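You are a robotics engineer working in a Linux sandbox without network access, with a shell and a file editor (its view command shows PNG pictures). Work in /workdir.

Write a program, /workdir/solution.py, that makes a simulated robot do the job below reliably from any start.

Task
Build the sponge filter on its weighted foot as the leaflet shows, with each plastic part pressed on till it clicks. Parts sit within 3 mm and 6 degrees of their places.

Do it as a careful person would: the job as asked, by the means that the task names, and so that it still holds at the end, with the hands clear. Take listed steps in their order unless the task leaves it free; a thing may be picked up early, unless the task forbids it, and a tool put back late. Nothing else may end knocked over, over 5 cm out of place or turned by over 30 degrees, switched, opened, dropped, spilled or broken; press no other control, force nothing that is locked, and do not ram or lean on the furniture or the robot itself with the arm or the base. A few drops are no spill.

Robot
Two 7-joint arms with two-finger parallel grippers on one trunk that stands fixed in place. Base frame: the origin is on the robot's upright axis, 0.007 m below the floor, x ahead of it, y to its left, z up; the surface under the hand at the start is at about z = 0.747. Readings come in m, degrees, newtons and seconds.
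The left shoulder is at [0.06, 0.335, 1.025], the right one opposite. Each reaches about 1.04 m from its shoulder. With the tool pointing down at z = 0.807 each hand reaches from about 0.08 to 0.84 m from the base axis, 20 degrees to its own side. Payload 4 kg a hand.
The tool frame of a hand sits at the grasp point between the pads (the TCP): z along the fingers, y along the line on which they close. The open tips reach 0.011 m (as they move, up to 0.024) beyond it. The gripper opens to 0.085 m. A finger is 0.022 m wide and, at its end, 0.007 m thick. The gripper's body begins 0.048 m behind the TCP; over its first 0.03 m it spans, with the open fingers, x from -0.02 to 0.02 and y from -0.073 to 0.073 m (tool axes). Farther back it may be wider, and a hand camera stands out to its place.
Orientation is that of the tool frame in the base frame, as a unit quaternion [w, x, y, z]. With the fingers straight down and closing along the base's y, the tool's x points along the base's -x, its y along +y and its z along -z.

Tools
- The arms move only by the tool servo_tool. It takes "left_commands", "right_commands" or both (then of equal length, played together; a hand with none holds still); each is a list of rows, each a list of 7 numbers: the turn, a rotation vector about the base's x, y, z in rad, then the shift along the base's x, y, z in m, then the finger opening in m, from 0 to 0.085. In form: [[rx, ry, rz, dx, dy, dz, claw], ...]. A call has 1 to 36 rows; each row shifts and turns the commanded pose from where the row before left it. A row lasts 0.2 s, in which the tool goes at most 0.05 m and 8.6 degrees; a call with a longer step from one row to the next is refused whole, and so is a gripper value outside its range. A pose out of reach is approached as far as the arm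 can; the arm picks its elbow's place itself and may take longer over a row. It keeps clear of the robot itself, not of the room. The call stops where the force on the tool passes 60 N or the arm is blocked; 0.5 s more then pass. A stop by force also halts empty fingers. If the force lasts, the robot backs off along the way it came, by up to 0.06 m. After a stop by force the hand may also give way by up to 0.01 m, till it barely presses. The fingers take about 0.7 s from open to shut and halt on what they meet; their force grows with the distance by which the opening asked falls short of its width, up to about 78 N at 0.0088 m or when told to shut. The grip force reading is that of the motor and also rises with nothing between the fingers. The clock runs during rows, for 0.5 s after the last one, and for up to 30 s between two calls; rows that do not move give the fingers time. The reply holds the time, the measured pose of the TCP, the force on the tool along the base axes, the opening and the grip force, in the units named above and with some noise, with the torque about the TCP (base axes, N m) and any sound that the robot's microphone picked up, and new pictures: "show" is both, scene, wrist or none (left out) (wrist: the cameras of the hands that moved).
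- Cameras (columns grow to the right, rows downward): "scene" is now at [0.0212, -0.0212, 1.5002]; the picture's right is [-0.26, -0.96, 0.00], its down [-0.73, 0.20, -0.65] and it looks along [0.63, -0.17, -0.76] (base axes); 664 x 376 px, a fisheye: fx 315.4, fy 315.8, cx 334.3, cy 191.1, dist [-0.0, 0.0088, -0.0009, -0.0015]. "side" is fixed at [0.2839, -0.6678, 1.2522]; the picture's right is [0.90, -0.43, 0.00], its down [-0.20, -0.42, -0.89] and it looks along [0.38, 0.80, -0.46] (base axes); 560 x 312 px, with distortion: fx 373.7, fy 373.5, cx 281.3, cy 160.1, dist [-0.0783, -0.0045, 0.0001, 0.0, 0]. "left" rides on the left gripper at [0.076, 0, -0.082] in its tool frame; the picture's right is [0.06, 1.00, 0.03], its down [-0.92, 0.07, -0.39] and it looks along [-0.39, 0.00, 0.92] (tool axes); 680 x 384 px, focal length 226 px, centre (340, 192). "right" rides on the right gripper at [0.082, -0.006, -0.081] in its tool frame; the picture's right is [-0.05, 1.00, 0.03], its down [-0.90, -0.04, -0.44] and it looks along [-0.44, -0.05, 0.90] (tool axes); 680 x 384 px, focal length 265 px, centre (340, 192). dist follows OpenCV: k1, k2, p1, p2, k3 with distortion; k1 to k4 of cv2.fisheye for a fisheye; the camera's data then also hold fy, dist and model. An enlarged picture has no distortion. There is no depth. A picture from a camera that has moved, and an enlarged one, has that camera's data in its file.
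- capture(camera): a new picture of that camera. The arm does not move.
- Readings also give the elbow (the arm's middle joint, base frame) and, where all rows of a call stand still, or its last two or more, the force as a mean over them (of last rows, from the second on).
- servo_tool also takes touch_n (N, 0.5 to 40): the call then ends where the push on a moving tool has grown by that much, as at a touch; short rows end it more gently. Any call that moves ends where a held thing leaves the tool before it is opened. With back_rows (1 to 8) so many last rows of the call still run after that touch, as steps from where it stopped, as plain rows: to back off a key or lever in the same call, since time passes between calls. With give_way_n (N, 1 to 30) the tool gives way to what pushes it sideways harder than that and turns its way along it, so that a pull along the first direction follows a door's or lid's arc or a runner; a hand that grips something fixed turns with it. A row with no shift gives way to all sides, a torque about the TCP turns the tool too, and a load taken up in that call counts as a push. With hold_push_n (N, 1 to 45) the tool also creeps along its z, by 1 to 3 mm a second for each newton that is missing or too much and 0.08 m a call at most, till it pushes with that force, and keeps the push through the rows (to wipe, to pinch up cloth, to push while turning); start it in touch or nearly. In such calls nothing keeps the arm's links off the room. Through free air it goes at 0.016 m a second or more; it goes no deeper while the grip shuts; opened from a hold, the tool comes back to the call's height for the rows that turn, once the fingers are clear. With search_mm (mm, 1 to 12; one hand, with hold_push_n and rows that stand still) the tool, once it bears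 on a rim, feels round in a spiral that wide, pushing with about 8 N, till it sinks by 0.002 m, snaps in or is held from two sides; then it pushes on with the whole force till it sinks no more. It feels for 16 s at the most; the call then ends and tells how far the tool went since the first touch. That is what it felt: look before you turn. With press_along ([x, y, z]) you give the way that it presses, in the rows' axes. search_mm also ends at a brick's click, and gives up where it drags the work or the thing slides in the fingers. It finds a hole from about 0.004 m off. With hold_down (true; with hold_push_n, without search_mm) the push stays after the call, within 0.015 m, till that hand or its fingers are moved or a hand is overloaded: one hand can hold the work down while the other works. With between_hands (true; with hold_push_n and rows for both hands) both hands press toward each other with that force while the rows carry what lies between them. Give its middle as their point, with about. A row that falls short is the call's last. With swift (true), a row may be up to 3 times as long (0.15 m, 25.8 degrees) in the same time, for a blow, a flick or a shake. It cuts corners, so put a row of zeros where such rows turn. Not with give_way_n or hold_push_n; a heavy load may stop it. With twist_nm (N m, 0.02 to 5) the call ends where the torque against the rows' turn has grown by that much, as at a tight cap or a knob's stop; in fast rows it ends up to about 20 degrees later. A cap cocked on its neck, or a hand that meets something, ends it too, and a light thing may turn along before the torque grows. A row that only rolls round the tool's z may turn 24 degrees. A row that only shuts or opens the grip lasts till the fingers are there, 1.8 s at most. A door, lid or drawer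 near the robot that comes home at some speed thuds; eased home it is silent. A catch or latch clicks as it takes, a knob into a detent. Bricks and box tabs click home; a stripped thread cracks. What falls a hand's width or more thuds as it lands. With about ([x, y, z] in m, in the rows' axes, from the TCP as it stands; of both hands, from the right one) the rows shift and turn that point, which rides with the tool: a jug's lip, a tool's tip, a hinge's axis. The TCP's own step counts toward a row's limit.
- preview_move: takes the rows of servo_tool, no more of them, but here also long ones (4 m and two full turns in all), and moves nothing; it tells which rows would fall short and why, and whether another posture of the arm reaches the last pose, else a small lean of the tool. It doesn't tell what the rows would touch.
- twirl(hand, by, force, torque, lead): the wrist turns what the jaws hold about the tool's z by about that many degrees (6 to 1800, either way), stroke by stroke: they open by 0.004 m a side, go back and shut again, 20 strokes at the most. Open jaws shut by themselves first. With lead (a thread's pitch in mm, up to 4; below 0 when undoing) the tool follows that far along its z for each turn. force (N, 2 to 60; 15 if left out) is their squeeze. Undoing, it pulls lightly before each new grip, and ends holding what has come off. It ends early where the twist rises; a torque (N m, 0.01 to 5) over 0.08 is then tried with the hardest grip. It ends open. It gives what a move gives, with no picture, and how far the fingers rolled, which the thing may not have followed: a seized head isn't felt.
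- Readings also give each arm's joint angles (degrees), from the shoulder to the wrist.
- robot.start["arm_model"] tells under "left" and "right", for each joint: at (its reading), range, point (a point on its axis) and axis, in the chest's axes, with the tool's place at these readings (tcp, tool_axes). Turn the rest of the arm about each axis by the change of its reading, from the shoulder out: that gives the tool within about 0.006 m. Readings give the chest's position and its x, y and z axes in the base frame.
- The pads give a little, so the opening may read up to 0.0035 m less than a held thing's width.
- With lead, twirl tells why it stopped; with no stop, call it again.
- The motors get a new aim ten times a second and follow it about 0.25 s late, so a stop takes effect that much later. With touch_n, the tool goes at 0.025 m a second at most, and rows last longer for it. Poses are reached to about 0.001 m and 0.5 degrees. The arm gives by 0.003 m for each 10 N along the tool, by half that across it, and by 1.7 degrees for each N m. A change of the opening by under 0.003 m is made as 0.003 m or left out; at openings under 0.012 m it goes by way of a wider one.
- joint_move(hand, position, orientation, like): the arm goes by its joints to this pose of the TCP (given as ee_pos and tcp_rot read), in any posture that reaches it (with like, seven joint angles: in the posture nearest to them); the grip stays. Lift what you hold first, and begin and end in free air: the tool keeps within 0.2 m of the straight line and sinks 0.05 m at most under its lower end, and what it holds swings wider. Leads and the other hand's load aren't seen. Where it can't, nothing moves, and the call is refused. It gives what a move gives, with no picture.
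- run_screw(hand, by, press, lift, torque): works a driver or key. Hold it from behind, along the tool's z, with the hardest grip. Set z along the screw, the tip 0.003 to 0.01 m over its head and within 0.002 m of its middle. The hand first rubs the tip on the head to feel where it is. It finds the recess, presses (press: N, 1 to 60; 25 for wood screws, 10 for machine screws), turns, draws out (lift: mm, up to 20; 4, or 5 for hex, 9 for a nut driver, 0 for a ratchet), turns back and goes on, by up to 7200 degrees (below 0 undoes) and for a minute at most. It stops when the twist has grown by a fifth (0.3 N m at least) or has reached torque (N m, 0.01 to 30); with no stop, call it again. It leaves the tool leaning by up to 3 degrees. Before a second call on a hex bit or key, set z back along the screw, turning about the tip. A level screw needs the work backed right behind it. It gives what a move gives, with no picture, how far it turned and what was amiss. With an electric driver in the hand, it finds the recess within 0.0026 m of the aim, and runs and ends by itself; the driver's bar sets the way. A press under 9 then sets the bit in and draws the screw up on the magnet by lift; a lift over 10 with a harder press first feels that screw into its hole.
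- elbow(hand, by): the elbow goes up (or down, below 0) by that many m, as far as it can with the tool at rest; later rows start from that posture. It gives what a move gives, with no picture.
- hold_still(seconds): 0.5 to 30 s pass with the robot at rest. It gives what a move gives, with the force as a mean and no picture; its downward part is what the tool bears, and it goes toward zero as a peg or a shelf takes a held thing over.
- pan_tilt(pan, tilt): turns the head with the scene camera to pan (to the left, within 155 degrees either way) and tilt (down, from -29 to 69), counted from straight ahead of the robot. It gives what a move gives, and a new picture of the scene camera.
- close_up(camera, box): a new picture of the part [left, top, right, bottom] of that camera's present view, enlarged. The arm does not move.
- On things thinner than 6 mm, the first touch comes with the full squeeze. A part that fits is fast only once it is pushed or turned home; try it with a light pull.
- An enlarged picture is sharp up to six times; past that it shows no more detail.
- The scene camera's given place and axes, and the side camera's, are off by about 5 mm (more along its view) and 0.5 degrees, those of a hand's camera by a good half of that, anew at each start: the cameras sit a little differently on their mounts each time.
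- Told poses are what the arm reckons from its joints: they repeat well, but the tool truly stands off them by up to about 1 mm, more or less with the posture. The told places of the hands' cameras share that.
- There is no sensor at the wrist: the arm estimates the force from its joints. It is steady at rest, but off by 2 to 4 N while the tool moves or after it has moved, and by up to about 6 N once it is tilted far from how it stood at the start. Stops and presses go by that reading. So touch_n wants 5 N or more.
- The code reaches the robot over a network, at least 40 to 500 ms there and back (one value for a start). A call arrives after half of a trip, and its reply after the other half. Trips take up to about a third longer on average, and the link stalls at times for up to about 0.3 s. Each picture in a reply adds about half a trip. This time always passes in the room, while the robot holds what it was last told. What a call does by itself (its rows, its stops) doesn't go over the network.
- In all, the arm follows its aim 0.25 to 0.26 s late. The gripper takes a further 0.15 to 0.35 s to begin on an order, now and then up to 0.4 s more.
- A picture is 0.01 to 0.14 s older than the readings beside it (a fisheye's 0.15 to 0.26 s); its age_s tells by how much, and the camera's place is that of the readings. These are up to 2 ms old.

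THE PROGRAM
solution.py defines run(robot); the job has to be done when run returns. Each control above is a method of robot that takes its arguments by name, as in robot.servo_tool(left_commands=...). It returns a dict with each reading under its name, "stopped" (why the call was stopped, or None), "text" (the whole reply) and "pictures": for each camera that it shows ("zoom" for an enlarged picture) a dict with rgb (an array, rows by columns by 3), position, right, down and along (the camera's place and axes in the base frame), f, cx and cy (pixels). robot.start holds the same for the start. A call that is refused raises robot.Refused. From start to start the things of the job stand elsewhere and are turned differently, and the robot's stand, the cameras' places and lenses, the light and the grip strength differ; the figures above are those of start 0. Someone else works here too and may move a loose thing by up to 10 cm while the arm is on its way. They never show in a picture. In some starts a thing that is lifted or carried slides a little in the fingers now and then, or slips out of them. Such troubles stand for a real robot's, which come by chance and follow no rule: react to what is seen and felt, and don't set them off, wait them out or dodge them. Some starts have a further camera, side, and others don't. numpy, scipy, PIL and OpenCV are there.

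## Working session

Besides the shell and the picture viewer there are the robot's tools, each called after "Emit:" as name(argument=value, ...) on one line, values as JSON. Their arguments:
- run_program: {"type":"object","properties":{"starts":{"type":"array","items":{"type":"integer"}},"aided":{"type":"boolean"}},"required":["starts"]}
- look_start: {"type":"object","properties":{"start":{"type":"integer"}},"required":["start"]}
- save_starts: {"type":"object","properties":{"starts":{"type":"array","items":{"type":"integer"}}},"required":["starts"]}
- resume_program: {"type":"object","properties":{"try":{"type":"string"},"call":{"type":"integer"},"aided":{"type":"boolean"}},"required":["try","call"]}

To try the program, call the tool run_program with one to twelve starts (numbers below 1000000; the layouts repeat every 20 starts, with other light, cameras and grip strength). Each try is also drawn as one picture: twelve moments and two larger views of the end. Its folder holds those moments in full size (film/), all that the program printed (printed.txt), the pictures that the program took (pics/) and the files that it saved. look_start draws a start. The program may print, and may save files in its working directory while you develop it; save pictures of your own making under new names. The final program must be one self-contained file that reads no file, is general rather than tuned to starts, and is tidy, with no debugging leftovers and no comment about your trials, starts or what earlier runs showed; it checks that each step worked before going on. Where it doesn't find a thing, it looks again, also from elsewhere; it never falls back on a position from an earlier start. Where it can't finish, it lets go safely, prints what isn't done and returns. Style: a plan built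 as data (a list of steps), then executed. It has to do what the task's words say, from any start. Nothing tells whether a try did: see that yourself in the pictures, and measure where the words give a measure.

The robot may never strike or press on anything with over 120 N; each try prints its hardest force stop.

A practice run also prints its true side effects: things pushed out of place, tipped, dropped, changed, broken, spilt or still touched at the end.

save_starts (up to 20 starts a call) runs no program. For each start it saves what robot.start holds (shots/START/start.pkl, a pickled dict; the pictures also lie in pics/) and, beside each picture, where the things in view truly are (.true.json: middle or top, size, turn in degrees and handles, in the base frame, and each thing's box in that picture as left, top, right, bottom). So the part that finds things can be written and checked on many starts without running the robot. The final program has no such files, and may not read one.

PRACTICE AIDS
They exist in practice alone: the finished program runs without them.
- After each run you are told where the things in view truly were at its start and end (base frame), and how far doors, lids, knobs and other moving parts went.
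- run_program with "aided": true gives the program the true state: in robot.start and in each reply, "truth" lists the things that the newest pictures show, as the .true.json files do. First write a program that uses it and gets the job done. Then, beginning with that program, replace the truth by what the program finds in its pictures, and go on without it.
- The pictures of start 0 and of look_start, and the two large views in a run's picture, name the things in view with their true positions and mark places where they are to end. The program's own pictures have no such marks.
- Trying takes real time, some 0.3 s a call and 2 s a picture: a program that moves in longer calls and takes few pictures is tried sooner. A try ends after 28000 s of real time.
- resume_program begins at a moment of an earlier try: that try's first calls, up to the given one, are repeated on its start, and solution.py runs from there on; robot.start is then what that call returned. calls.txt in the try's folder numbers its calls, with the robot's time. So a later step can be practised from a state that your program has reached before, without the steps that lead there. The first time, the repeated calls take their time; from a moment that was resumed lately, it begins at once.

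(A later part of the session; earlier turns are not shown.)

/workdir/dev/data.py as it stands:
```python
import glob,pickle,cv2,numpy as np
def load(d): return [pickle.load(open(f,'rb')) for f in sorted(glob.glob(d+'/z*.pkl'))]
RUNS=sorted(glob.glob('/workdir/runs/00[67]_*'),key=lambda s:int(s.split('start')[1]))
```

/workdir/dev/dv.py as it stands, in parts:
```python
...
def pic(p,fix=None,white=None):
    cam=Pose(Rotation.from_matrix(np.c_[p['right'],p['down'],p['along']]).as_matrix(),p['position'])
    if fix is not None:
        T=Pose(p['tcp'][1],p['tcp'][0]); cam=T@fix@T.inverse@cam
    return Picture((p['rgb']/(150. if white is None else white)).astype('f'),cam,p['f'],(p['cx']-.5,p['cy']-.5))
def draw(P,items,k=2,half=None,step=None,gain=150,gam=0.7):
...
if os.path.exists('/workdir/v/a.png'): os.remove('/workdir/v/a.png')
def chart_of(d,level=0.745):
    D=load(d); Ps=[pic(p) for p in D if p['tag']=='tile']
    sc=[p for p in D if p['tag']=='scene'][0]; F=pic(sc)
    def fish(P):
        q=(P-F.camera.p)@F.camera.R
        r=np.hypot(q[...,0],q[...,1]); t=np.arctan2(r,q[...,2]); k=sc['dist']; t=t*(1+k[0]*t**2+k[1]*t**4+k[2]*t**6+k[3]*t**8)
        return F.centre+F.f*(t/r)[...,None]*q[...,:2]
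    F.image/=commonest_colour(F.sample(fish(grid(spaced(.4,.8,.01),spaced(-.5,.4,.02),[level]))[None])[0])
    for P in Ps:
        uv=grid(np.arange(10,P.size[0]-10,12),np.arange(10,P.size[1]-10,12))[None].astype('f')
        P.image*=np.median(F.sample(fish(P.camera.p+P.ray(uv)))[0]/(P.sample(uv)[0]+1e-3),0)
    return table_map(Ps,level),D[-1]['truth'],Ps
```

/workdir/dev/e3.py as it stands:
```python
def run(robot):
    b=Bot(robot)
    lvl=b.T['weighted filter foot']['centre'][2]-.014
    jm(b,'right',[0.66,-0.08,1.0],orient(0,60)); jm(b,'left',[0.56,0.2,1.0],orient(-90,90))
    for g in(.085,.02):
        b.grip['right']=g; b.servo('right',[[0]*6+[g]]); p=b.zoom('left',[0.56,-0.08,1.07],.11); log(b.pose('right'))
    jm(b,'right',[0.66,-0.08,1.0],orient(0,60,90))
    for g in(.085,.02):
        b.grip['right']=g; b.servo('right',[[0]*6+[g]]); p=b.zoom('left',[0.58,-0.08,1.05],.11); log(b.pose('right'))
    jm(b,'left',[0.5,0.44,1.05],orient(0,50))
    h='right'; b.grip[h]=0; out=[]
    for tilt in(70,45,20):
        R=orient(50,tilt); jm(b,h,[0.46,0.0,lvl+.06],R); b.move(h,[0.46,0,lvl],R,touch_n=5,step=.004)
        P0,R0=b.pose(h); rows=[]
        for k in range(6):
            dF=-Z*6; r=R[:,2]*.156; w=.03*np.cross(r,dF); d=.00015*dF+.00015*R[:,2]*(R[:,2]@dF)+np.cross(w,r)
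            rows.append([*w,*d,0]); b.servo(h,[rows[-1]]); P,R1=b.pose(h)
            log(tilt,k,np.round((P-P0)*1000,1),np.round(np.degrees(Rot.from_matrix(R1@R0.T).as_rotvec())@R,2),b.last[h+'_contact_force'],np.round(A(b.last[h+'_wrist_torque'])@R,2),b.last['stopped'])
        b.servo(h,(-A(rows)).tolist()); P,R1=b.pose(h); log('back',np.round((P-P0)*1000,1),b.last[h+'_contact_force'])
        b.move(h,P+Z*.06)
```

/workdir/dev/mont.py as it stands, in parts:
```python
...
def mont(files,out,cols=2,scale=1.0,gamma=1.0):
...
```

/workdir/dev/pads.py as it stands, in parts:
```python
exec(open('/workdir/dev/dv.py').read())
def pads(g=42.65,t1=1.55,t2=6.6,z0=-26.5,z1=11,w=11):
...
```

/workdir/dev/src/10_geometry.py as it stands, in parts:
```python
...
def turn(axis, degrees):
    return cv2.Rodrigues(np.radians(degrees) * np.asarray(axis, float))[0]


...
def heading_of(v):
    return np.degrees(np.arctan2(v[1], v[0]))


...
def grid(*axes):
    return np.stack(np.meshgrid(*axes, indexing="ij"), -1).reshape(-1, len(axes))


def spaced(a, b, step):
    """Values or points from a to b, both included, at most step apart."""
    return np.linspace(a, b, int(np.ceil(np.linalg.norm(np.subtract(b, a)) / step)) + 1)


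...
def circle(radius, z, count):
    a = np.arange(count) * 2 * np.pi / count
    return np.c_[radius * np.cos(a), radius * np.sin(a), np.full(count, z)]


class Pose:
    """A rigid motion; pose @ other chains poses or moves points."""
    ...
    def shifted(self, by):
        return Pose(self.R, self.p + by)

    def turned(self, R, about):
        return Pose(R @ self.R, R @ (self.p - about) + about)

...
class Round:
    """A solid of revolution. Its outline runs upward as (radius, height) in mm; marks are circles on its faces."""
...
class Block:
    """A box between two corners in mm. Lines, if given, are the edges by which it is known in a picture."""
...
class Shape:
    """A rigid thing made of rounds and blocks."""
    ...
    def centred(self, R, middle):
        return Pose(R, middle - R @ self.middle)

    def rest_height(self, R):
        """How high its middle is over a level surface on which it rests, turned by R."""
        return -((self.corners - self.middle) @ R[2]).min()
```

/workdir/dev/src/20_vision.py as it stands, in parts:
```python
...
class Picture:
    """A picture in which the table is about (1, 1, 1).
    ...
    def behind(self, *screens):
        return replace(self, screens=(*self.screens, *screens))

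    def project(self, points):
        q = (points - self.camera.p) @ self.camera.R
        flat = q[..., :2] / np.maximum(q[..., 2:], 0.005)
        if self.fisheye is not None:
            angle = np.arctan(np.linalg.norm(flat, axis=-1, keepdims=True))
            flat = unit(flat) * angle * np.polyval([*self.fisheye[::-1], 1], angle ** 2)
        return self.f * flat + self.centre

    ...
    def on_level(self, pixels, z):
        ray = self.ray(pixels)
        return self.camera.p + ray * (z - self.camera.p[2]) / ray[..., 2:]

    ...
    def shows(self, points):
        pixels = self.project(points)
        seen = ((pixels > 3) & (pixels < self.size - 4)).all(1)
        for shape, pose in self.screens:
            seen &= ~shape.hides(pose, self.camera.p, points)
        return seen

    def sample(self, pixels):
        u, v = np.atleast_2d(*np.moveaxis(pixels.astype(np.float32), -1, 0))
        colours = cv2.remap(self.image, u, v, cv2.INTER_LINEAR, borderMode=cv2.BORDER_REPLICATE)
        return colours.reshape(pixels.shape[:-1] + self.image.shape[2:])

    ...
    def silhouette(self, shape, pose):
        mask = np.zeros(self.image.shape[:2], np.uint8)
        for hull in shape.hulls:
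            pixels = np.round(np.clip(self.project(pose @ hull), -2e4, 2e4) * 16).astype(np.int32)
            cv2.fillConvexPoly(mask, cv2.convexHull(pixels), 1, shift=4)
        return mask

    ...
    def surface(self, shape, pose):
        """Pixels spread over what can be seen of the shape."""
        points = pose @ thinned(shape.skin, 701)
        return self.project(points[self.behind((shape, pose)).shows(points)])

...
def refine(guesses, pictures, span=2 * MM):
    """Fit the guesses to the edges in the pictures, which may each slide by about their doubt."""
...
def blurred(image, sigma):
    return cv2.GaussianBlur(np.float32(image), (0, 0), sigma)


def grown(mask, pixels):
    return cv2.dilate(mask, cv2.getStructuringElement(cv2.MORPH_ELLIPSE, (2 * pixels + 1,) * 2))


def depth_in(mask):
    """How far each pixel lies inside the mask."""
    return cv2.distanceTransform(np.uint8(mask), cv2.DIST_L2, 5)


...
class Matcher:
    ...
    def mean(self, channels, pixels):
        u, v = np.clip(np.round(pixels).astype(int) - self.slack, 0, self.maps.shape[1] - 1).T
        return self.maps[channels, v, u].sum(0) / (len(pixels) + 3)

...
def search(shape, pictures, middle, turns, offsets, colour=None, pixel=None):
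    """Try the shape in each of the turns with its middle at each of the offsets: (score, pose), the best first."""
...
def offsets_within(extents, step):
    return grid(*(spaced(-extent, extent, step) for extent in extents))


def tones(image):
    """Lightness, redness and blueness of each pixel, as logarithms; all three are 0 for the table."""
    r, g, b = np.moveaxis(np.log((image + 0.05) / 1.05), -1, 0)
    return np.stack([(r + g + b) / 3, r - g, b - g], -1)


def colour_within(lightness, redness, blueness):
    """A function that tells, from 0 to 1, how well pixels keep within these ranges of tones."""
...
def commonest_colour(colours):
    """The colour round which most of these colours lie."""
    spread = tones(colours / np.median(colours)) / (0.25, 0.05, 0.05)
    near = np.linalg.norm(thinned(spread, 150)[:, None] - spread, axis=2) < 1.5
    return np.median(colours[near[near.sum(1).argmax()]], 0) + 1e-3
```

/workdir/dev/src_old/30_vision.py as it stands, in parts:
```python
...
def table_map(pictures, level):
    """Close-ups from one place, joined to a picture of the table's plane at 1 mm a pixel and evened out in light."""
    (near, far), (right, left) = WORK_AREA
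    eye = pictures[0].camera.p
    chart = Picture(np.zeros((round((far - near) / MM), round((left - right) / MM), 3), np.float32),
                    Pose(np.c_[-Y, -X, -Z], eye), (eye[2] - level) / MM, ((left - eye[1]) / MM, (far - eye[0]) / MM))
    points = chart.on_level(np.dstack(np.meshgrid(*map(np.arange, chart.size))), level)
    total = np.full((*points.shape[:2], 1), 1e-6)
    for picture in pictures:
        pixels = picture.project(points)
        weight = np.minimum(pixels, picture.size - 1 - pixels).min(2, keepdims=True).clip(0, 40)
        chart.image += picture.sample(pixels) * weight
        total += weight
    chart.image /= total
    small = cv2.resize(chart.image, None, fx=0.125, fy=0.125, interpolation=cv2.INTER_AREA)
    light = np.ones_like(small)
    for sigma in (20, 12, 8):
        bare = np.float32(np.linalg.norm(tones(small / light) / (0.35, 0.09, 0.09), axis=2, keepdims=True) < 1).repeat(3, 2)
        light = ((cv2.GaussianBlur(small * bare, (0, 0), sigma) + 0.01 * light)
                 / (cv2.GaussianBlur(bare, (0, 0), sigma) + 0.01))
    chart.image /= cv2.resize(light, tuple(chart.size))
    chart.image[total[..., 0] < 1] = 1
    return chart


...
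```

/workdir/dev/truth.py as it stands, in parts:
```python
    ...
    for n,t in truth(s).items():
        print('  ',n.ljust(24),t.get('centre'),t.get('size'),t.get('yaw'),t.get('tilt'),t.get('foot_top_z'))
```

```bash
cd /workdir && cat > dev/src/30_things.py <<'EOF'
# ---------------------------------------------------------------- the things of the job and the plan

@dataclass
class Pinch:
    """A hold for the pads: across this width, anywhere from low to high on the frame's z (all in mm)."""

    width: float
    low: float
    high: float
    azimuths: range = range(0, 360, 15)
    frame: Pose = Pose()


def by_the_ends(length):
    return Pinch(length, -4, 4, range(0, 360, 180), Pose(np.c_[-Y, Z, -X], Z * length * MM / 2))


@dataclass(eq=False)
class Thing:
    """Rests are the (tilt, spin) in which it can lie on a level; leans are those that an edge or a fall may add.

    Squeeze is by how much the opening asked falls short of its width when it is carried.
    """

    name: str
    shape: Shape
    colour: object
    rests: tuple
    leans: tuple = ()
    pinches: tuple = ()
    squeeze: float = 5 * MM
    round: bool = True
    reversible: bool = False
    soft: bool = False

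    def turns(self, tilt, spin, step=12):
        if self.round:
            step /= max(np.sin(np.radians(tilt)), 1e-3)
        circuit = 180 if self.reversible and tilt % 90 == 0 else 360
        return [turn(Z, yaw) @ turn(Y, tilt) @ turn(Z, spin) for yaw in np.arange(0, circuit, step)]

    @property
    def end_for_end(self):
        return Pose().turned(turn(X, 180), self.shape.middle)


def ring(name, height, colour, **traits):
    shape = Shape(Round([(28.5, 0), (28.5, height)], [(13, 0), (13, height)]))
    return Thing(name, shape, colour, (UPRIGHT, LYING), ((15, 0),), (Pinch(57, 1, height - 1), by_the_ends(height)),
                 reversible=True, **traits)


UPRIGHT, LYING, UPSIDE_DOWN = (0, 0), (90, 0), (180, 0)
DARK = colour_within((-3, -0.7), (-0.14, 0.14), (-0.1, 0.22))
GREEN = colour_within((-2, -0.2), (-1.3, -0.25), (-0.9, -0.1))

FOOT = Thing("weighted foot", Shape(Round([(42, 0), (45, 3), (45, 11), (40, 16), (7, 16), (7, 27), (6, 28)])),
             colour_within((-3, -0.5), (-0.14, 0.12), (-0.08, 0.22)), (UPRIGHT,))
CORE = Thing("slotted core", Shape(Round([(10.8, 0), (10.8, 99.2), (10, 100)], [(8, 0), (8, 100)])),
             GREEN, (UPRIGHT, LYING), pinches=(Pinch(21.6, 45, 98),))
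CERAMIC = ring("ceramic ring", 20, colour_within((-0.3, 0.6), (0.02, 0.13), (-0.26, -0.09)), squeeze=3 * MM)
COARSE = ring("coarse sponge", 36, colour_within((-2, 0), (-1.5, -0.4), (0.5, 1.2)), squeeze=2.3 * MM, soft=True)
FINE = ring("fine sponge", 28, DARK, squeeze=2.3 * MM, soft=True)
STONE = Thing("air stone", Shape(Round([(5, 0), (6, 1), (6, 29), (5, 30)])),
              colour_within((-1.2, 0.4), (-0.7, -0.28), (0.16, 0.44)), (UPRIGHT, LYING), ((72, 0),),
              (Pinch(12, 8, 29), by_the_ends(30)), reversible=True)
CAP = Thing("sponge cap",
            Shape(Round([(23, 0), (23, 4), (15, 4), (15, 29), (12, 32), (7.5, 32), (7.5, 41), (6.5, 42)], [(5.5, 42)])),
            GREEN, (UPRIGHT, (108, 0)), ((15, 0), (88, 0), (128, 0), UPSIDE_DOWN), (Pinch(30, 6, 29),),
            squeeze=4 * MM, soft=True)
TUBE = Thing("lift tube", Shape(Round([(10, 0), (10, 56)], [(8.5, 0), (8.5, 56)])),
             colour_within((-0.8, 0.4), (-0.55, -0.17), (-0.4, -0.06)), (LYING, UPRIGHT), ((76, 0),),
             (Pinch(20, 8, 54), by_the_ends(56)), squeeze=3 * MM, reversible=True)
SPOUT = Thing("outlet spout",
              Shape(Round([(13.5, 0), (13.5, 29.4), (11, 32), (4, 32), (4, 39), (3, 40)], [(11.5, 0)]),
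                    Round([(7.75, 5), (7.75, 28.1)], [(5.75, 28.1)], Pose(turn(Y, 90), 20 * MM * Z))),
              DARK, ((90, 79), (90, -79), UPRIGHT),
              ((110, 80), (110, -80), (130, 75), (130, -75), (70, 80), (70, -80), (90, 180), (40, 0), (150, 0)),
              (Pinch(41.6, 14, 26, range(90, 360, 180), Pose(p=7.3 * MM * X)), Pinch(27, 1, 28), by_the_ends(40)),
              round=False)
INLET = Thing("air inlet", Shape(Round([(8, 0), (8, 13), (4, 15), (2.2, 15), (2.2, 20), (2.8, 20), (1.9, 26)], [(5.2, 0)])),
              colour_within((-2, 0.3), (0.55, 2), (-0.5, 0.3)), (LYING, UPRIGHT), ((70, 0), (115, 0)),
              (Pinch(16, 1, 13), by_the_ends(26)))
RINGS = CERAMIC, COARSE, FINE
PARTS = FOOT, *RINGS, CORE, CAP, SPOUT, TUBE, STONE, INLET

BOARD_HEIGHT = 9 * MM
BOARDS = tuple(Thing("board", Shape(Block((-80, -105, 0), (80, 105, 9)), grain=3 * MM),
                     colour_within((-1, -0.15), (0.13, 0.33), (-0.55, -0.1)), (UPRIGHT,), round=False, reversible=True)
               for _ in range(2))
PEGS = Shape(*(Round([(6.5, 9), (6.5, 17)], pose=Pose(p=(x, 0.073, 0))) for x in (-0.04, 0.04)))

LEAFLET = Shape(Block((-210, 0, 0), (210, 3, 300)), grain=5 * MM)
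LEAFLET_LEAN = 28
LEAFLET_COLUMNS = np.arange(-2, 3) * 100.3 * MM
LEAFLET_ROWS = (269 - np.arange(4) * 87.3) * MM
RING_PANELS = 3, 4, 5


@dataclass
class Step:
    """A part goes on from above: its lower end meets the filter at the mouth and is home at the seat.

    Both are heights over the foot's underside.
    """

    part: Thing
    mouth: float
    seat: float
    clicks: bool


def build_plan(rings):
    """The leaflet's steps, with the rings in this order."""
    ring_seats = 16 * MM + np.cumsum([0] + [part.shape.height for part in rings])
    return [
        Step(CORE, 28 * MM, 16 * MM, clicks=True),
        *(Step(part, 116 * MM, seat, clicks=False) for part, seat in zip(rings, ring_seats)),
        Step(STONE, 116 * MM, 98 * MM, clicks=False),
        Step(CAP, 128 * MM, 101 * MM, clicks=True),
        Step(TUBE, 143 * MM, 133 * MM, clicks=True),
        Step(SPOUT, 189 * MM, 177 * MM, clicks=True),
        Step(INLET, 217 * MM, 209 * MM, clicks=True),
    ]
EOF
cat > dev/src/40_finding.py <<'EOF'
# ---------------------------------------------------------------- finding the things in pictures

WORK_AREA = (0.25, 1.1), (-0.85, 0.8)


@dataclass
class Sighting:
    """Where a thing seems to be from one eye, with the share of its picture that agrees."""

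    score: float
    pose: Pose
    eye: np.ndarray

    def middle_when(self, thing, R, level):
        """The point of the line of sight at which the thing's middle is if it rests turned by R."""
        ray = self.pose @ thing.shape.middle - self.eye
        under = 0 if thing is FOOT or thing in BOARDS else BOARD_HEIGHT / 2
        return self.eye + ray * (level + under + thing.shape.rest_height(R) - self.eye[2]) / ray[2]


class TableMap:
    """Close-ups from one place, joined to a picture of the table's plane at 1 mm a pixel and evened out in light."""

    def __init__(self, pictures, level):
        (near, far), (right, left) = WORK_AREA
        eye = pictures[0].camera.p
        chart = Picture(np.zeros((round((far - near) / MM), round((left - right) / MM), 3), np.float32),
                        Pose(np.c_[-Y, -X, -Z], eye), (eye[2] - level) / MM, np.array([left - eye[1], far - eye[0]]) / MM)
        self.chart, self.level = chart, level
        self.points = chart.on_level(np.dstack(np.meshgrid(*map(np.arange, chart.size))), level)
        total = np.full((*self.points.shape[:2], 1), 1e-6, np.float32)
        for picture in pictures:
            pixels = np.float32(picture.project(self.points))
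            weight = replace(picture, image=depth_in(np.pad(np.ones(picture.size[::-1] - 2), 1)).clip(0, 40))
            weight = weight.sample(pixels)[..., None]
            chart.image += picture.sample(pixels) * weight
            total += weight
        chart.image /= total
        self.open = total[..., 0] >= 1
        for screen in pictures[0].screens:
            self.cover(*screen)
        self.even_out()
        chart.image[total[..., 0] < 1] = 1

    def even_out(self):
        small = cv2.resize(self.chart.image * self.open[..., None], None, fx=0.125, fy=0.125, interpolation=cv2.INTER_AREA)
        light = np.ones_like(small)
        for sigma in (20, 12, 8):
            bare = (np.linalg.norm(tones(small / light) / (0.35, 0.09, 0.09), axis=2, keepdims=True) < 1).repeat(3, 2)
            light = (blurred(small * bare, sigma) + 0.01 * light) / (blurred(bare, sigma) + 0.01)
        self.chart.image /= cv2.resize(light, tuple(self.chart.size))

    def cover(self, shape, pose):
        self.open &= grown(self.chart.silhouette(shape, pose), 5) == 0

    def claim(self, thing, pose):
        """Take the pixels of this thing out of the search for others."""
        inside = grown(self.chart.silhouette(thing.shape, pose), 3) > 0
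        self.open[inside] &= thing.colour(self.chart.image[inside]) < 0.2

    def sightings(self, thing, count=4):
        """Where its colour gathers in about its size, the thing is tried in all its rests; the best come first."""
        likeness = thing.colour(blurred(self.chart.image, 1)[::2, ::2]) * self.open[::2, ::2]
        size = np.ptp(thing.shape.corners[:, 1]) / (4 * MM)
        response = blurred(likeness, 0.7 * size) - blurred(likeness, 2 * size)
        found = []
        for _ in range(count):
            _, strength, _, peak = cv2.minMaxLoc(response)
            if strength > 0.06:
                found.append(max((self.sighting(thing, rest, 2 * np.array(peak)) for rest in thing.rests),
                                 key=lambda sighting: sighting.score))
            cv2.circle(response, peak, int(thing.shape.reach / (2 * MM)), 0, -1)
        return sorted(found, key=lambda sighting: -sighting.score)

    def sighting(self, thing, rest, pixel):
        shape, eye, turns = thing.shape, self.chart.camera.p, thing.turns(*rest, 3 if thing in BOARDS else 12)
        rough = Sighting(0, shape.centred(turns[0], self.chart.on_level(pixel, self.level)), eye)
        step, slack = max(shape.reach / 40, 0.8 * MM), min(0.5 * shape.reach, 0.04)
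        score, pose = search(shape, [self.chart], rough.middle_when(thing, turns[0], self.level), turns,
                             offsets_within((slack, slack, 0), step), thing.colour, step)[0]
        return Sighting(score * (1 if rest[0] == thing.rests[0][0] else 0.9), pose, eye)

    def bare_points(self):
        """Points of the table with nothing round them."""
        bare = np.linalg.norm(tones(blurred(self.chart.image, 2)) / (0.5, 0.1, 0.1), axis=2) < 1
        return self.points[::20, ::20][depth_in(np.pad((bare & self.open)[:-1], ((0, 1), (0, 0))))[::20, ::20] > 25]

    def clutter(self):
        """Points that cover all else of some size on the table, each thing taken for a heap."""
        odd = np.linalg.norm(tones(blurred(self.chart.image, 2)) / (1.1, 0.25, 0.25), axis=2) > 1
        heaps = grown(np.uint8(depth_in(odd & self.open) > 12), 12)
        heights = np.minimum(15 + 1.5 * depth_in(heaps), 110) * MM
        return (self.points + heights[..., None] * Z)[::6, ::6][heaps[::6, ::6] > 0]


def colour_share(thing, pose, pictures):
    shares = [thing.colour(picture.sample(pixels)) for picture in pictures
              if len(pixels := picture.surface(thing.shape, pose))]
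    return np.concatenate([[0.0], *shares]).mean()


def merit(thing, fit, pictures):
    """How well edges and colour bear a fit out, from 0 to 1."""
    return fit.support * min(1, 0.4 + colour_share(thing, fit.pose, pictures))


SURE = 0.4


def best_fit(thing, hits, pictures, **doubts):
    """Refine the best few hits of a search: the merit and the pose of the best one."""
    span = max(2 * MM, thing.shape.reach / 20)
    fits = [refine([Fit(thing.shape, pose, **doubts)], pictures, span)[0]
            for _, pose in sorted(hits, key=first, reverse=True)[:5]]
    return max(((merit(thing, fit, pictures), fit.pose) for fit in fits), key=first)


def measured_pose(thing, sighting, pictures, level):
    """The thing's pose in pictures from two places, or None if it isn't about where it was sighted."""
    slack = (0.035, 0.035, 0.02) if thing is FOOT else (0.016, 0.016, 0.012)
    offsets = offsets_within(slack, max(thing.shape.reach / 28, 0.8 * MM))
    hits, best = [], (0, None)
    for rests in (thing.rests, thing.leans):
        if rests and best[0] < 0.65:
            for turns in (thing.turns(*rest, 3 if thing in BOARDS else 12) for rest in rests):
                middle = sighting.middle_when(thing, turns[0], level)
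                hits += search(thing.shape, pictures, middle, turns, offsets, thing.colour)[:2]
            best = best_fit(thing, hits, pictures)
    if best[0] < SURE:
        return None
    return core_right_way_up(best[1], pictures) if thing is CORE else best[1]


def core_right_way_up(pose, pictures):
    """The core's slots come nearer to its lower end than to its upper one."""
    def slots_near_lower_end(pose):
        points = pose @ np.vstack([circle(10.8 * MM, z * MM, 90) for z in (14, 16, 18)])
        return sum(np.abs(np.diff(picture.sample(picture.project(points))[:, 1]))
                   @ picture.behind((CORE.shape, pose)).shows(points)[1:] for picture in pictures)

    if pose.z[2] > 0.9:
        return pose
    return max(pose, pose @ CORE.end_for_end, key=slots_near_lower_end)


def find_pegs(board, pictures):
    """The poses of the pairs of pegs that stand on the board."""
    ends = [board @ Pose(turn(Z, angle)) for angle in (0, 180)]
    fits = [refine([Fit(PEGS, end, 2 * MM, 0.5)], pictures)[0] for end in ends]
    return [fit.pose for fit in fits if fit.support > 0.25]


def find_leaflet(picture, level, ahead):
    """The score and pose of the leaflet, known by the lines between its panels, on the table beyond that point."""
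    step = 2 * MM
    rows, columns = np.round(LEAFLET_ROWS / step).astype(int), np.round(LEAFLET_COLUMNS / step).astype(int)
    across, up = np.arange(-0.5, 0.5, step), np.arange(rows[0] + 1) * step
    light = blurred(tones(picture.image)[..., 0], 0.7)
    lines = [np.minimum(np.roll(light, 2, axis), np.roll(light, -2, axis)) - light for axis in (0, 1)]
    level_lines, upright_lines = (replace(picture, image=blurred(line.clip(-0.03, 0.08), 0.8)) for line in lines)
    on_rows = grid(across, [0], up[rows]).reshape(len(across), -1, 3)
    on_columns = grid(across, [0], up[rows[-1]::4]).reshape(len(across), -1, 3)
    comb = np.isin(np.arange(columns[0], columns[-1] + 1), columns)
    hits = []
    for yaw, depth in itertools.product(np.arange(-125, -54, 1.0), np.arange(0, 0.4, 0.003)):
        pose = Pose(turn(Z, yaw) @ turn(X, -LEAFLET_LEAN), (ahead[0] + depth, ahead[1], level))
        scores = (np.convolve(level_lines.sample(picture.project(pose @ on_rows)).mean(1), np.ones(len(comb)) / len(comb), "same")
                  + np.convolve(upright_lines.sample(picture.project(pose @ on_columns)).mean(1), comb / comb.sum(), "same"))
        hits.append((scores.max(), pose.shifted(pose.x * across[scores.argmax()])))
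    return max(hits, key=first)


def read_ring_order(picture, leaflet):
    """The rings in the order of the panels that bring them in, each drawn in the middle of its panel."""
    middles = grid((LEAFLET_ROWS[1:] + LEAFLET_ROWS[:-1]) / 2, [0], (LEAFLET_COLUMNS[1:] + LEAFLET_COLUMNS[:-1]) / 2)[:, ::-1]
    drawn = {CERAMIC: (-0.5, 0.1, -0.2), COARSE: (-1.1, -0.8, 0.6), FINE: (-1.4, 0, 0)}

    def tone(panel, aside):
        patch = middles[panel - 1] + aside * X + offsets_within((0.01, 0, 0.006), 2 * MM)
        return np.median(tones(picture.sample(picture.project(leaflet @ patch))), 0)

    seen = np.array([tone(panel, 0) - tone(panel, -0.036) for panel in RING_PANELS])
    return min(itertools.permutations(RINGS), key=lambda order: ((seen - [drawn[part] for part in order]) ** 2).sum())
EOF
python3 - <<'EOF'
p='/workdir/dev/dv.py'; s=open(p).read()
s=s.replace("p['f'],(p['cx']-.5,p['cy']-.5))","p['f'],np.array((p['cx']-.5,p['cy']-.5)),fisheye=p.get('dist') if p.get('model')=='fisheye' else None)")
s=s[:s.index('def chart_of')]+'''
NAMES={'weighted filter foot':FOOT,**{p.name:p for p in PARTS[1:]}}
def balanced(F,Ps,level):
    pts=grid(spaced(.4,.8,.02),spaced(-.5,.4,.02),[level]); pts=pts[F.shows(pts)]
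    F=replace(F,image=F.image/commonest_colour(F.sample(F.project(pts))))
    for P in Ps:
        uv=grid(np.arange(10,P.size[0]-10,12),np.arange(10,P.size[1]-10,12))
        P.image*=np.median(F.sample(F.project(P.camera.p+P.ray(uv)))/(P.sample(uv)+1e-3),0)
    return Ps
'''
open(p,'w').write(s)
EOF
cat > /tmp/t.py <<'EOF'
exec(open('/workdir/dev/dv.py').read())
res={}
for d in RUNS[int(sys.argv[1])::2]:
    t0=time.time()
    D=load(d); T=D[-1]['truth']; level=T['weighted filter foot']['foot_top_z'][0]
    Ps=balanced(pic([p for p in D if p['tag']=='scene'][0]),[pic(p) for p in D if p['tag'] in('tile','leaflet')],level)
    M=TableMap(Ps[:3],level); line=d[-7:]; t1=time.time()
    f=M.sightings(FOOT)[0]; off=f.pose@FOOT.shape.middle-T['weighted filter foot']['centre']
    sc,L=find_leaflet(Ps[3],level,f.pose.p); M.cover(LEAFLET,L); t2=time.time()
    if 'sponge filter leaflet' in T:
        q=T['sponge filter leaflet']; e=np.array(q['centre'])-turn(Z,q['yaw'])[:,1]*.0965-(L.p-off); line+=' L %.3f %d %d %d'%(sc,e[0]*1e3,e[1]*1e3,heading_of(L.x)-q['yaw'])
    line+=' '+str(read_ring_order(Ps[3],L)==RINGS)[0]
    for th in (FOOT,*BOARDS,*PARTS[1:]):
        S=M.sightings(th)
        if not S: line+=' |%s NONE'%th.name; continue
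        M.claim(th,S[0].pose)
        names=[n for n in T if (n.endswith('board') if th in BOARDS else NAMES.get(n) is th)]
        e=min(np.linalg.norm((S[0].pose@th.shape.middle-off-T[n]['centre'])[:2]) for n in names)
        line+=' |%s %d %.2f/%.2f'%(th.name.split()[-1][:3],e*1000,S[0].score,S[1].score if len(S)>1 else 0)
        res[d,names[0]]=(S[0].pose.R,S[0].pose.p-off,S[0].eye-off)
    print(line.replace('0.','.'),'%.1f %.1f %.1f'%(t1-t0,t2-t1,time.time()-t2),flush=True)
pickle.dump(res,open('/tmp/sight%s.pkl'%sys.argv[1],'wb'))
EOF
export OMP_NUM_THREADS=1; python3 /tmp/t.py 0 & python3 /tmp/t.py 1; wait
```

```text
_start0 L .026 406 444 -39 T |foo 0 .97/.46 |boa 4 1.06/1.00 |boa 9 1.00/.81 |rin 4 1.02/.39 |spo 3 1.16/.60 |spo 3 1.12/.37 |cor 55 .86/.85 |cap 7 .92/.50 |spo 666 .88/.75 |tub 6 1.10/1.04 |sto 9 1.12/1.08 |inl 0 .90/.64 0.5 7.3 3.1
_start1 L .010 0 -100 -1 F |foo 0 .94/.63 |boa 2 1.03/.96 |boa 7 .96/.81 |rin 7 .99/.46 |spo 3 .90/.54 |spo 9 1.15/.47 |cor 3 .89/.79 |cap 2 1.02/.40 |spo 5 .93/.59 |tub 3 .80/.76 |sto 4 1.17/1.16 |inl 4 .95/.63 0.5 7.5 3.0
_start2 L .026 6 3 0 T |foo 0 .94/.40 |boa 3 1.07/.97 |boa 2 .97/.48 |rin 8 .97/.69 |spo 4 1.19/.65 |spo 6 1.20/.43 |cor 4 1.24/.87 |cap 5 1.00/.59 |spo 7 .91/.59 |tub 8 .96/.66 |sto 3 1.17/1.16 |inl 4 .75/.74 0.5 7.5 2.9
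_start3 L .030 -4 0 1 T |foo 0 .92/.47 |boa 5 1.08/.99 |boa 8 .99/.81 |rin 1 .91/.13 |spo 0 1.05/.66 |spo 1 1.24/.51 |cor 54 .92/.87 |cap 6 .88/.44 |spo 12 1.01/.59 |tub 5 .67/.64 |sto 4 1.17/1.16 |inl 2 .82/.56 0.4 7.6 3.0
_start4 L .030 435 -466 51 T |foo 0 1.11/.44 |boa 4 1.08/1.02 |boa 5 1.02/.63 |rin 3 .59/.52 |spo 6 1.21/.67 |spo 394 .72/.44 |cor 79 .86/.86 |cap 5 1.07/.42 |spo 12 .96/.60 |tub 6 .95/.94 |sto 6 1.08/1.08 |inl 3 .96/.63 0.4 7.3 3.1
_start5 L .029 7 1 0 T |foo 0 .87/.46 |boa 1 1.16/.89 |boa 1 .89/.37 |rin 6 1.13/.43 |spo 8 1.14/.70 |spo 5 1.18/.48 |cor 11 .89/.83 |cap 2 1.04/.59 |spo 10 .97/.62 |tub 5 .76/.75 |sto 7 1.08/.81 |inl 4 .87/.63 0.4 7.6 3.1
_start7 L .020 3 0 -2 T |foo 0 1.03/.50 |boa 6 1.10/1.03 |boa 3 1.04/.55 |rin 7 1.16/.45 |spo 8 1.14/.66 |spo 8 1.16/.38 |cor 11 .89/.62 |cap 3 .93/.35 |spo 7 .82/.56 |tub 8 1.14/1.13 |sto 3 1.16/1.15 |inl 1 .97/.94 0.4 7.4 3.1
_start8 L -.003 -48 494 -7 F |foo 0 .44/.40 |boa 321 1.21/1.00 |boa 779 1.00/.41 |rin 776 .79/.55 |spo 780 1.13/.53 |spo 780 1.19/.85 |cor 775 1.22/.82 |cap 776 .84/.56 |spo 778 .66/.64 |tub 776 1.05/1.00 |sto 774 1.01/.94 |inl 775 .73/.61 0.3 7.2 3.2
start11 L .037 -4 0 1 T |foo 0 1.06/.60 |boa 7 1.16/.99 |boa 8 1.00/.65 |rin 5 1.04/.48 |spo 5 1.21/.62 |spo 15 .77/.51 |cor 7 .89/.84 |cap 3 1.07/.60 |spo 6 .96/.66 |tub 10 .89/.85 |sto 8 1.06/1.01 |inl 7 .77/.64 0.4 7.7 3.0
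start12 L .028 7 1 1 T |foo 0 .94/.48 |boa 4 1.17/.90 |boa 3 .90/.37 |rin 3 1.09/.43 |spo 4 1.23/.61 |spo 4 1.05/.48 |cor 7 .88/.81 |cap 3 1.00/.44 |spo 10 .96/.68 |tub 3 .89/.68 |sto 5 1.03/.83 |inl 5 .67/.41 0.3 7.6 3.1
start14 L .026 7 0 -1 T |foo 0 .88/.46 |boa 5 1.10/.99 |boa 0 1.00/.47 |rin 6 .96/.49 |spo 0 1.06/.98 |spo 5 1.20/.44 |cor 54 .93/.89 |cap 3 1.06/.40 |spo 8 .97/.60 |tub 2 .92/.90 |sto 3 .93/.93 |inl 3 .60/.53 0.4 7.6 3.1
start16 L .025 8 4 -1 T |foo 0 .97/.47 |boa 5 1.09/1.03 |boa 2 1.03/.66 |rin 7 1.08/.48 |spo 2 .93/.59 |spo 9 1.10/.45 |cor 13 .89/.79 |cap 2 .97/.57 |spo 9 1.09/.90 |tub 1 .87/.83 |sto 4 1.15/1.13 |inl 3 .99/.96 0.4 7.6 3.2
start18 L .027 9 1 -1 T |foo 0 1.01/.42 |boa 2 1.04/.89 |boa 2 .90/.40 |rin 6 .97/.19 |spo 8 1.21/.59 |spo 8 1.26/.49 |cor 2 .97/.90 |cap 3 1.10/.45 |spo 13 .69/.62 |tub 2 .82/.60 |sto 2 1.15/.83 |inl 1 .95/.48 0.5 7.4 3.1
start19 L .017 462 -407 34 F |foo 0 1.07/.63 |boa 3 1.03/.87 |boa 7 .88/.40 |rin 13 .48/.13 |spo 2 1.18/.60 |spo 1 1.08/.47 |cor 10 .90/.84 |cap 4 .88/.40 |spo 636 .75/.73 |tub 2 .83/.65 |sto 1 1.09/1.06 |inl 237 .60/.35 0.4 7.5 3.0
```

```bash
cd /workdir && python3 - <<'EOF'
p='/workdir/dev/src/40_finding.py'; s=open(p).read()
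a=s.index('        for _ in range(count):'); b=s.index('        return sorted(found')
s=s[:a]+'''        for _ in range(count):
            _, strength, _, peak = cv2.minMaxLoc(response)
            if strength < 0.06:
                break
            near = cv2.circle(np.zeros(response.shape, np.uint8), peak, int(thing.shape.reach / MM), 1, -1)
            blobs = cv2.connectedComponents(near * (response > 0.35 * strength))[1]
            blob = blobs == blobs[peak[::-1]]
            response[grown(np.uint8(blob), 3) > 0] = 0
            pixel = 2 * np.argwhere(blob).mean(0)[::-1]
            found.append(max((self.sighting(thing, rest, pixel) for rest in thing.rests), key=lambda hit: hit.score))
'''+s[b:]
a=s.index('    step = 2 * MM\n    rows'); b=s.index('def read_ring_order')
s=s[:a]+'''    light = blurred(tones(picture.image)[..., 0], 0.7)
    lines = [(np.minimum(np.roll(light, 2, axis), np.roll(light, -2, axis)) - light).clip(-0.03, 0.08) for axis in (0, 1)]
    lines = [replace(picture, image=np.pad(blurred(line, 0.8)[4:-4, 4:-4], 4)) for line in lines]
    step = 2 * MM
    across = np.arange(-0.45, 0.45, step)
    probes = [grid(across, [0], heights).reshape(len(across), -1, 3)
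              for heights in (LEAFLET_ROWS, np.linspace(0.02, 0.25, 12))]
    columns = np.round(LEAFLET_COLUMNS / step)
    span = np.arange(columns[0], columns[-1] + 1)
    combs = np.ones(len(span)) / len(span), np.isin(span, columns) / len(columns)
    hits = []
    for yaw, depth in itertools.product(np.arange(-125, -54, 1.0), np.arange(0, 0.36, 0.003)):
        pose = Pose(turn(Z, yaw) @ turn(X, -LEAFLET_LEAN), (ahead[0] + depth, ahead[1], level))
        scores = sum(np.convolve(line.sample(picture.project(pose @ points)).mean(1), comb, "same")
                     for line, points, comb in zip(lines, probes, combs))
        hits.append((scores.max(), pose.shifted(pose.x * across[scores.argmax()])))
    return max(hits, key=first)


'''+s[b:]
open(p,'w').write(s)
EOF
export OMP_NUM_THREADS=1; (python3 /tmp/t.py 0 & python3 /tmp/t.py 1; wait) | sed 's/|boa[^|]*//g'
cat > /tmp/t2.py <<'EOF'
exec(open('/workdir/dev/dv.py').read())
out=[]
for d in (RUNS[7],RUNS[-1]):
    D=load(d); T=D[-1]['truth']; level=T['weighted filter foot']['foot_top_z'][0]
    Ps=balanced(pic([p for p in D if p['tag']=='scene'][0]),[pic(p) for p in D if p['tag'] in('tile','leaflet')],level)
    M=TableMap(Ps[:3],level); out.append(draw(M.chart,[],.42,gain=190))
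    print(tones(M.chart.sample(M.chart.project(np.array(T['weighted filter foot']['centre'])+[[0,.025,0],[0,-.025,0],[-.025,0,0]]))))
mont(out,'v/a.png',2)
EOF
python3 /tmp/t2.py
```

```text
_start0 L .021 -2 0 1 T |foo 0 .97/.44 |rin 17 .44/.43 |spo 2 1.16/.60 |spo 4 1.12/.51 |cor 6 1.17/.62 |cap 6 .92/.35 |spo 2 .68/.61 |tub 5 1.09/.43 |sto 7 1.09/.34 |inl 1 .89/.55 0.5 3.6 3.2
_start1 L .016 32 98 -1 F |foo 0 .95/.45 |rin 7 .97/.36 |spo 0 .88/.53 |spo 9 1.16/.56 |cor 9 1.18/.50 |cap 2 1.02/.36 |spo 5 .93/.72 |tub 4 .86/.33 |sto 4 1.16/.42 |inl 4 .98/.56 0.5 3.8 3.1
_start2 L .020 12 0 -1 T |foo 0 .94/.40 |rin 7 .98/.28 |spo 4 1.20/.62 |spo 6 1.21/.44 |cor 4 1.16/.74 |cap 4 1.01/.30 |spo 7 .92/.57 |tub 5 1.00/.00 |sto 2 1.17/.42 |inl 3 .75/.43 0.4 3.8 3.2
_start3 L .046 -4 0 1 T |foo 0 .93/.39 |rin 2 .91/.19 |spo 1 1.01/.58 |spo 2 1.23/.56 |cor 7 1.16/.70 |cap 4 .88/.40 |spo 12 1.00/.58 |tub 0 .91/.41 |sto 4 1.17/.48 |inl 2 .81/.55 0.4 3.8 3.2
_start5 L .023 7 1 0 T |foo 0 .87/.44 |rin 6 1.12/.33 |spo 8 1.15/.53 |spo 6 1.19/.45 |cor 5 1.26/.74 |cap 2 1.07/.51 |spo 10 .97/.63 |tub 5 .83/.00 |sto 6 1.08/.43 |inl 4 .87/.60 0.4 3.8 3.1
_start4 L .026 4 -3 0 T |foo 0 1.10/.60 |rin 3 .59/.42 |spo 6 1.21/.64 |spo 3 .87/.68 |cor 7 1.24/.84 |cap 5 1.06/.32 |spo 11 .94/.61 |tub 5 .94/.00 |sto 6 1.06/.60 |inl 3 .94/.50 0.4 3.9 3.4
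_start8 L .000 -300 -320 -25 F |foo 0 .45/.39 |rin 775 .74/.17 |spo 779 1.12/.50 |spo 779 1.20/.74 |cor 775 1.22/.73 |cap 776 .83/.50 |spo 777 .67/.63 |tub 775 1.06/.43 |sto 773 1.03/.80 |inl 774 .86/.63 0.4 3.7 3.3
_start7 L .024 4 2 -1 T |foo 0 1.04/.47 |rin 7 1.16/.42 |spo 7 1.15/.60 |spo 8 1.16/.45 |cor 2 1.20/.67 |cap 3 .93/.44 |spo 12 .83/.56 |tub 8 1.13/.41 |sto 4 1.17/.31 |inl 1 .94/.45 0.4 4.0 3.5
start12 L .033 7 1 1 T |foo 0 .93/.47 |rin 3 1.10/.52 |spo 3 1.24/.55 |spo 3 1.05/.43 |cor 5 1.27/.63 |cap 3 1.01/.40 |spo 11 .93/.65 |tub 4 .96/.33 |sto 4 1.01/.41 |inl 5 .66/.39 0.4 4.1 3.3
start11 L .038 -4 0 1 T |foo 0 1.07/.60 |rin 4 1.04/.19 |spo 4 1.22/.56 |spo 15 .77/.51 |cor 9 1.22/.90 |cap 4 1.04/.49 |spo 6 .96/.67 |tub 8 .93/.00 |sto 8 1.07/.48 |inl 8 .76/.48 0.3 4.2 3.3
start16 L .024 8 4 -1 T |foo 0 .97/.49 |rin 6 1.07/.39 |spo 2 .94/.55 |spo 9 1.09/.48 |cor 7 1.28/.69 |cap 2 .96/.34 |spo 10 1.09/.89 |tub 3 .93/.40 |sto 4 1.16/.43 |inl 3 .99/.00 0.4 4.1 3.3
start14 L .030 4 0 -1 T |foo 0 .88/.45 |rin 7 .96/.30 |spo 1 1.05/.65 |spo 5 1.20/.45 |cor 3 1.23/.47 |cap 2 1.06/.48 |spo 9 .97/.60 |tub 2 .92/.31 |sto 3 .93/.36 |inl 3 .60/.36 0.4 4.1 3.3
start19 L .030 -7 -1 0 T |foo 0 1.08/.63 |rin 1 1.01/.25 |spo 3 1.18/.54 |spo 2 1.08/.50 |cor 7 1.18/.69 |cap 5 .88/.30 |spo 6 .74/.67 |tub 6 .92/.35 |sto 1 1.08/.32 |inl 5 .72/.53 0.4 4.0 3.2
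start18 L .030 6 1 -1 T |foo 0 1.04/.42 |rin 7 .98/.16 |spo 9 1.23/.60 |spo 9 1.26/.48 |cor 3 1.27/.73 |cap 3 1.11/.44 |spo 11 .67/.64 |tub 3 .84/.35 |sto 3 1.15/.37 |inl 2 .96/.49 0.3 4.1 3.5
[[-0.35 -0.02  0.08]
 [-0.3  -0.02  0.09]
 [-0.41 -0.02  0.08]]
[[-0.72 -0.    0.06]
 [-0.54 -0.01  0.06]
 [-0.66  0.01  0.07]]
```

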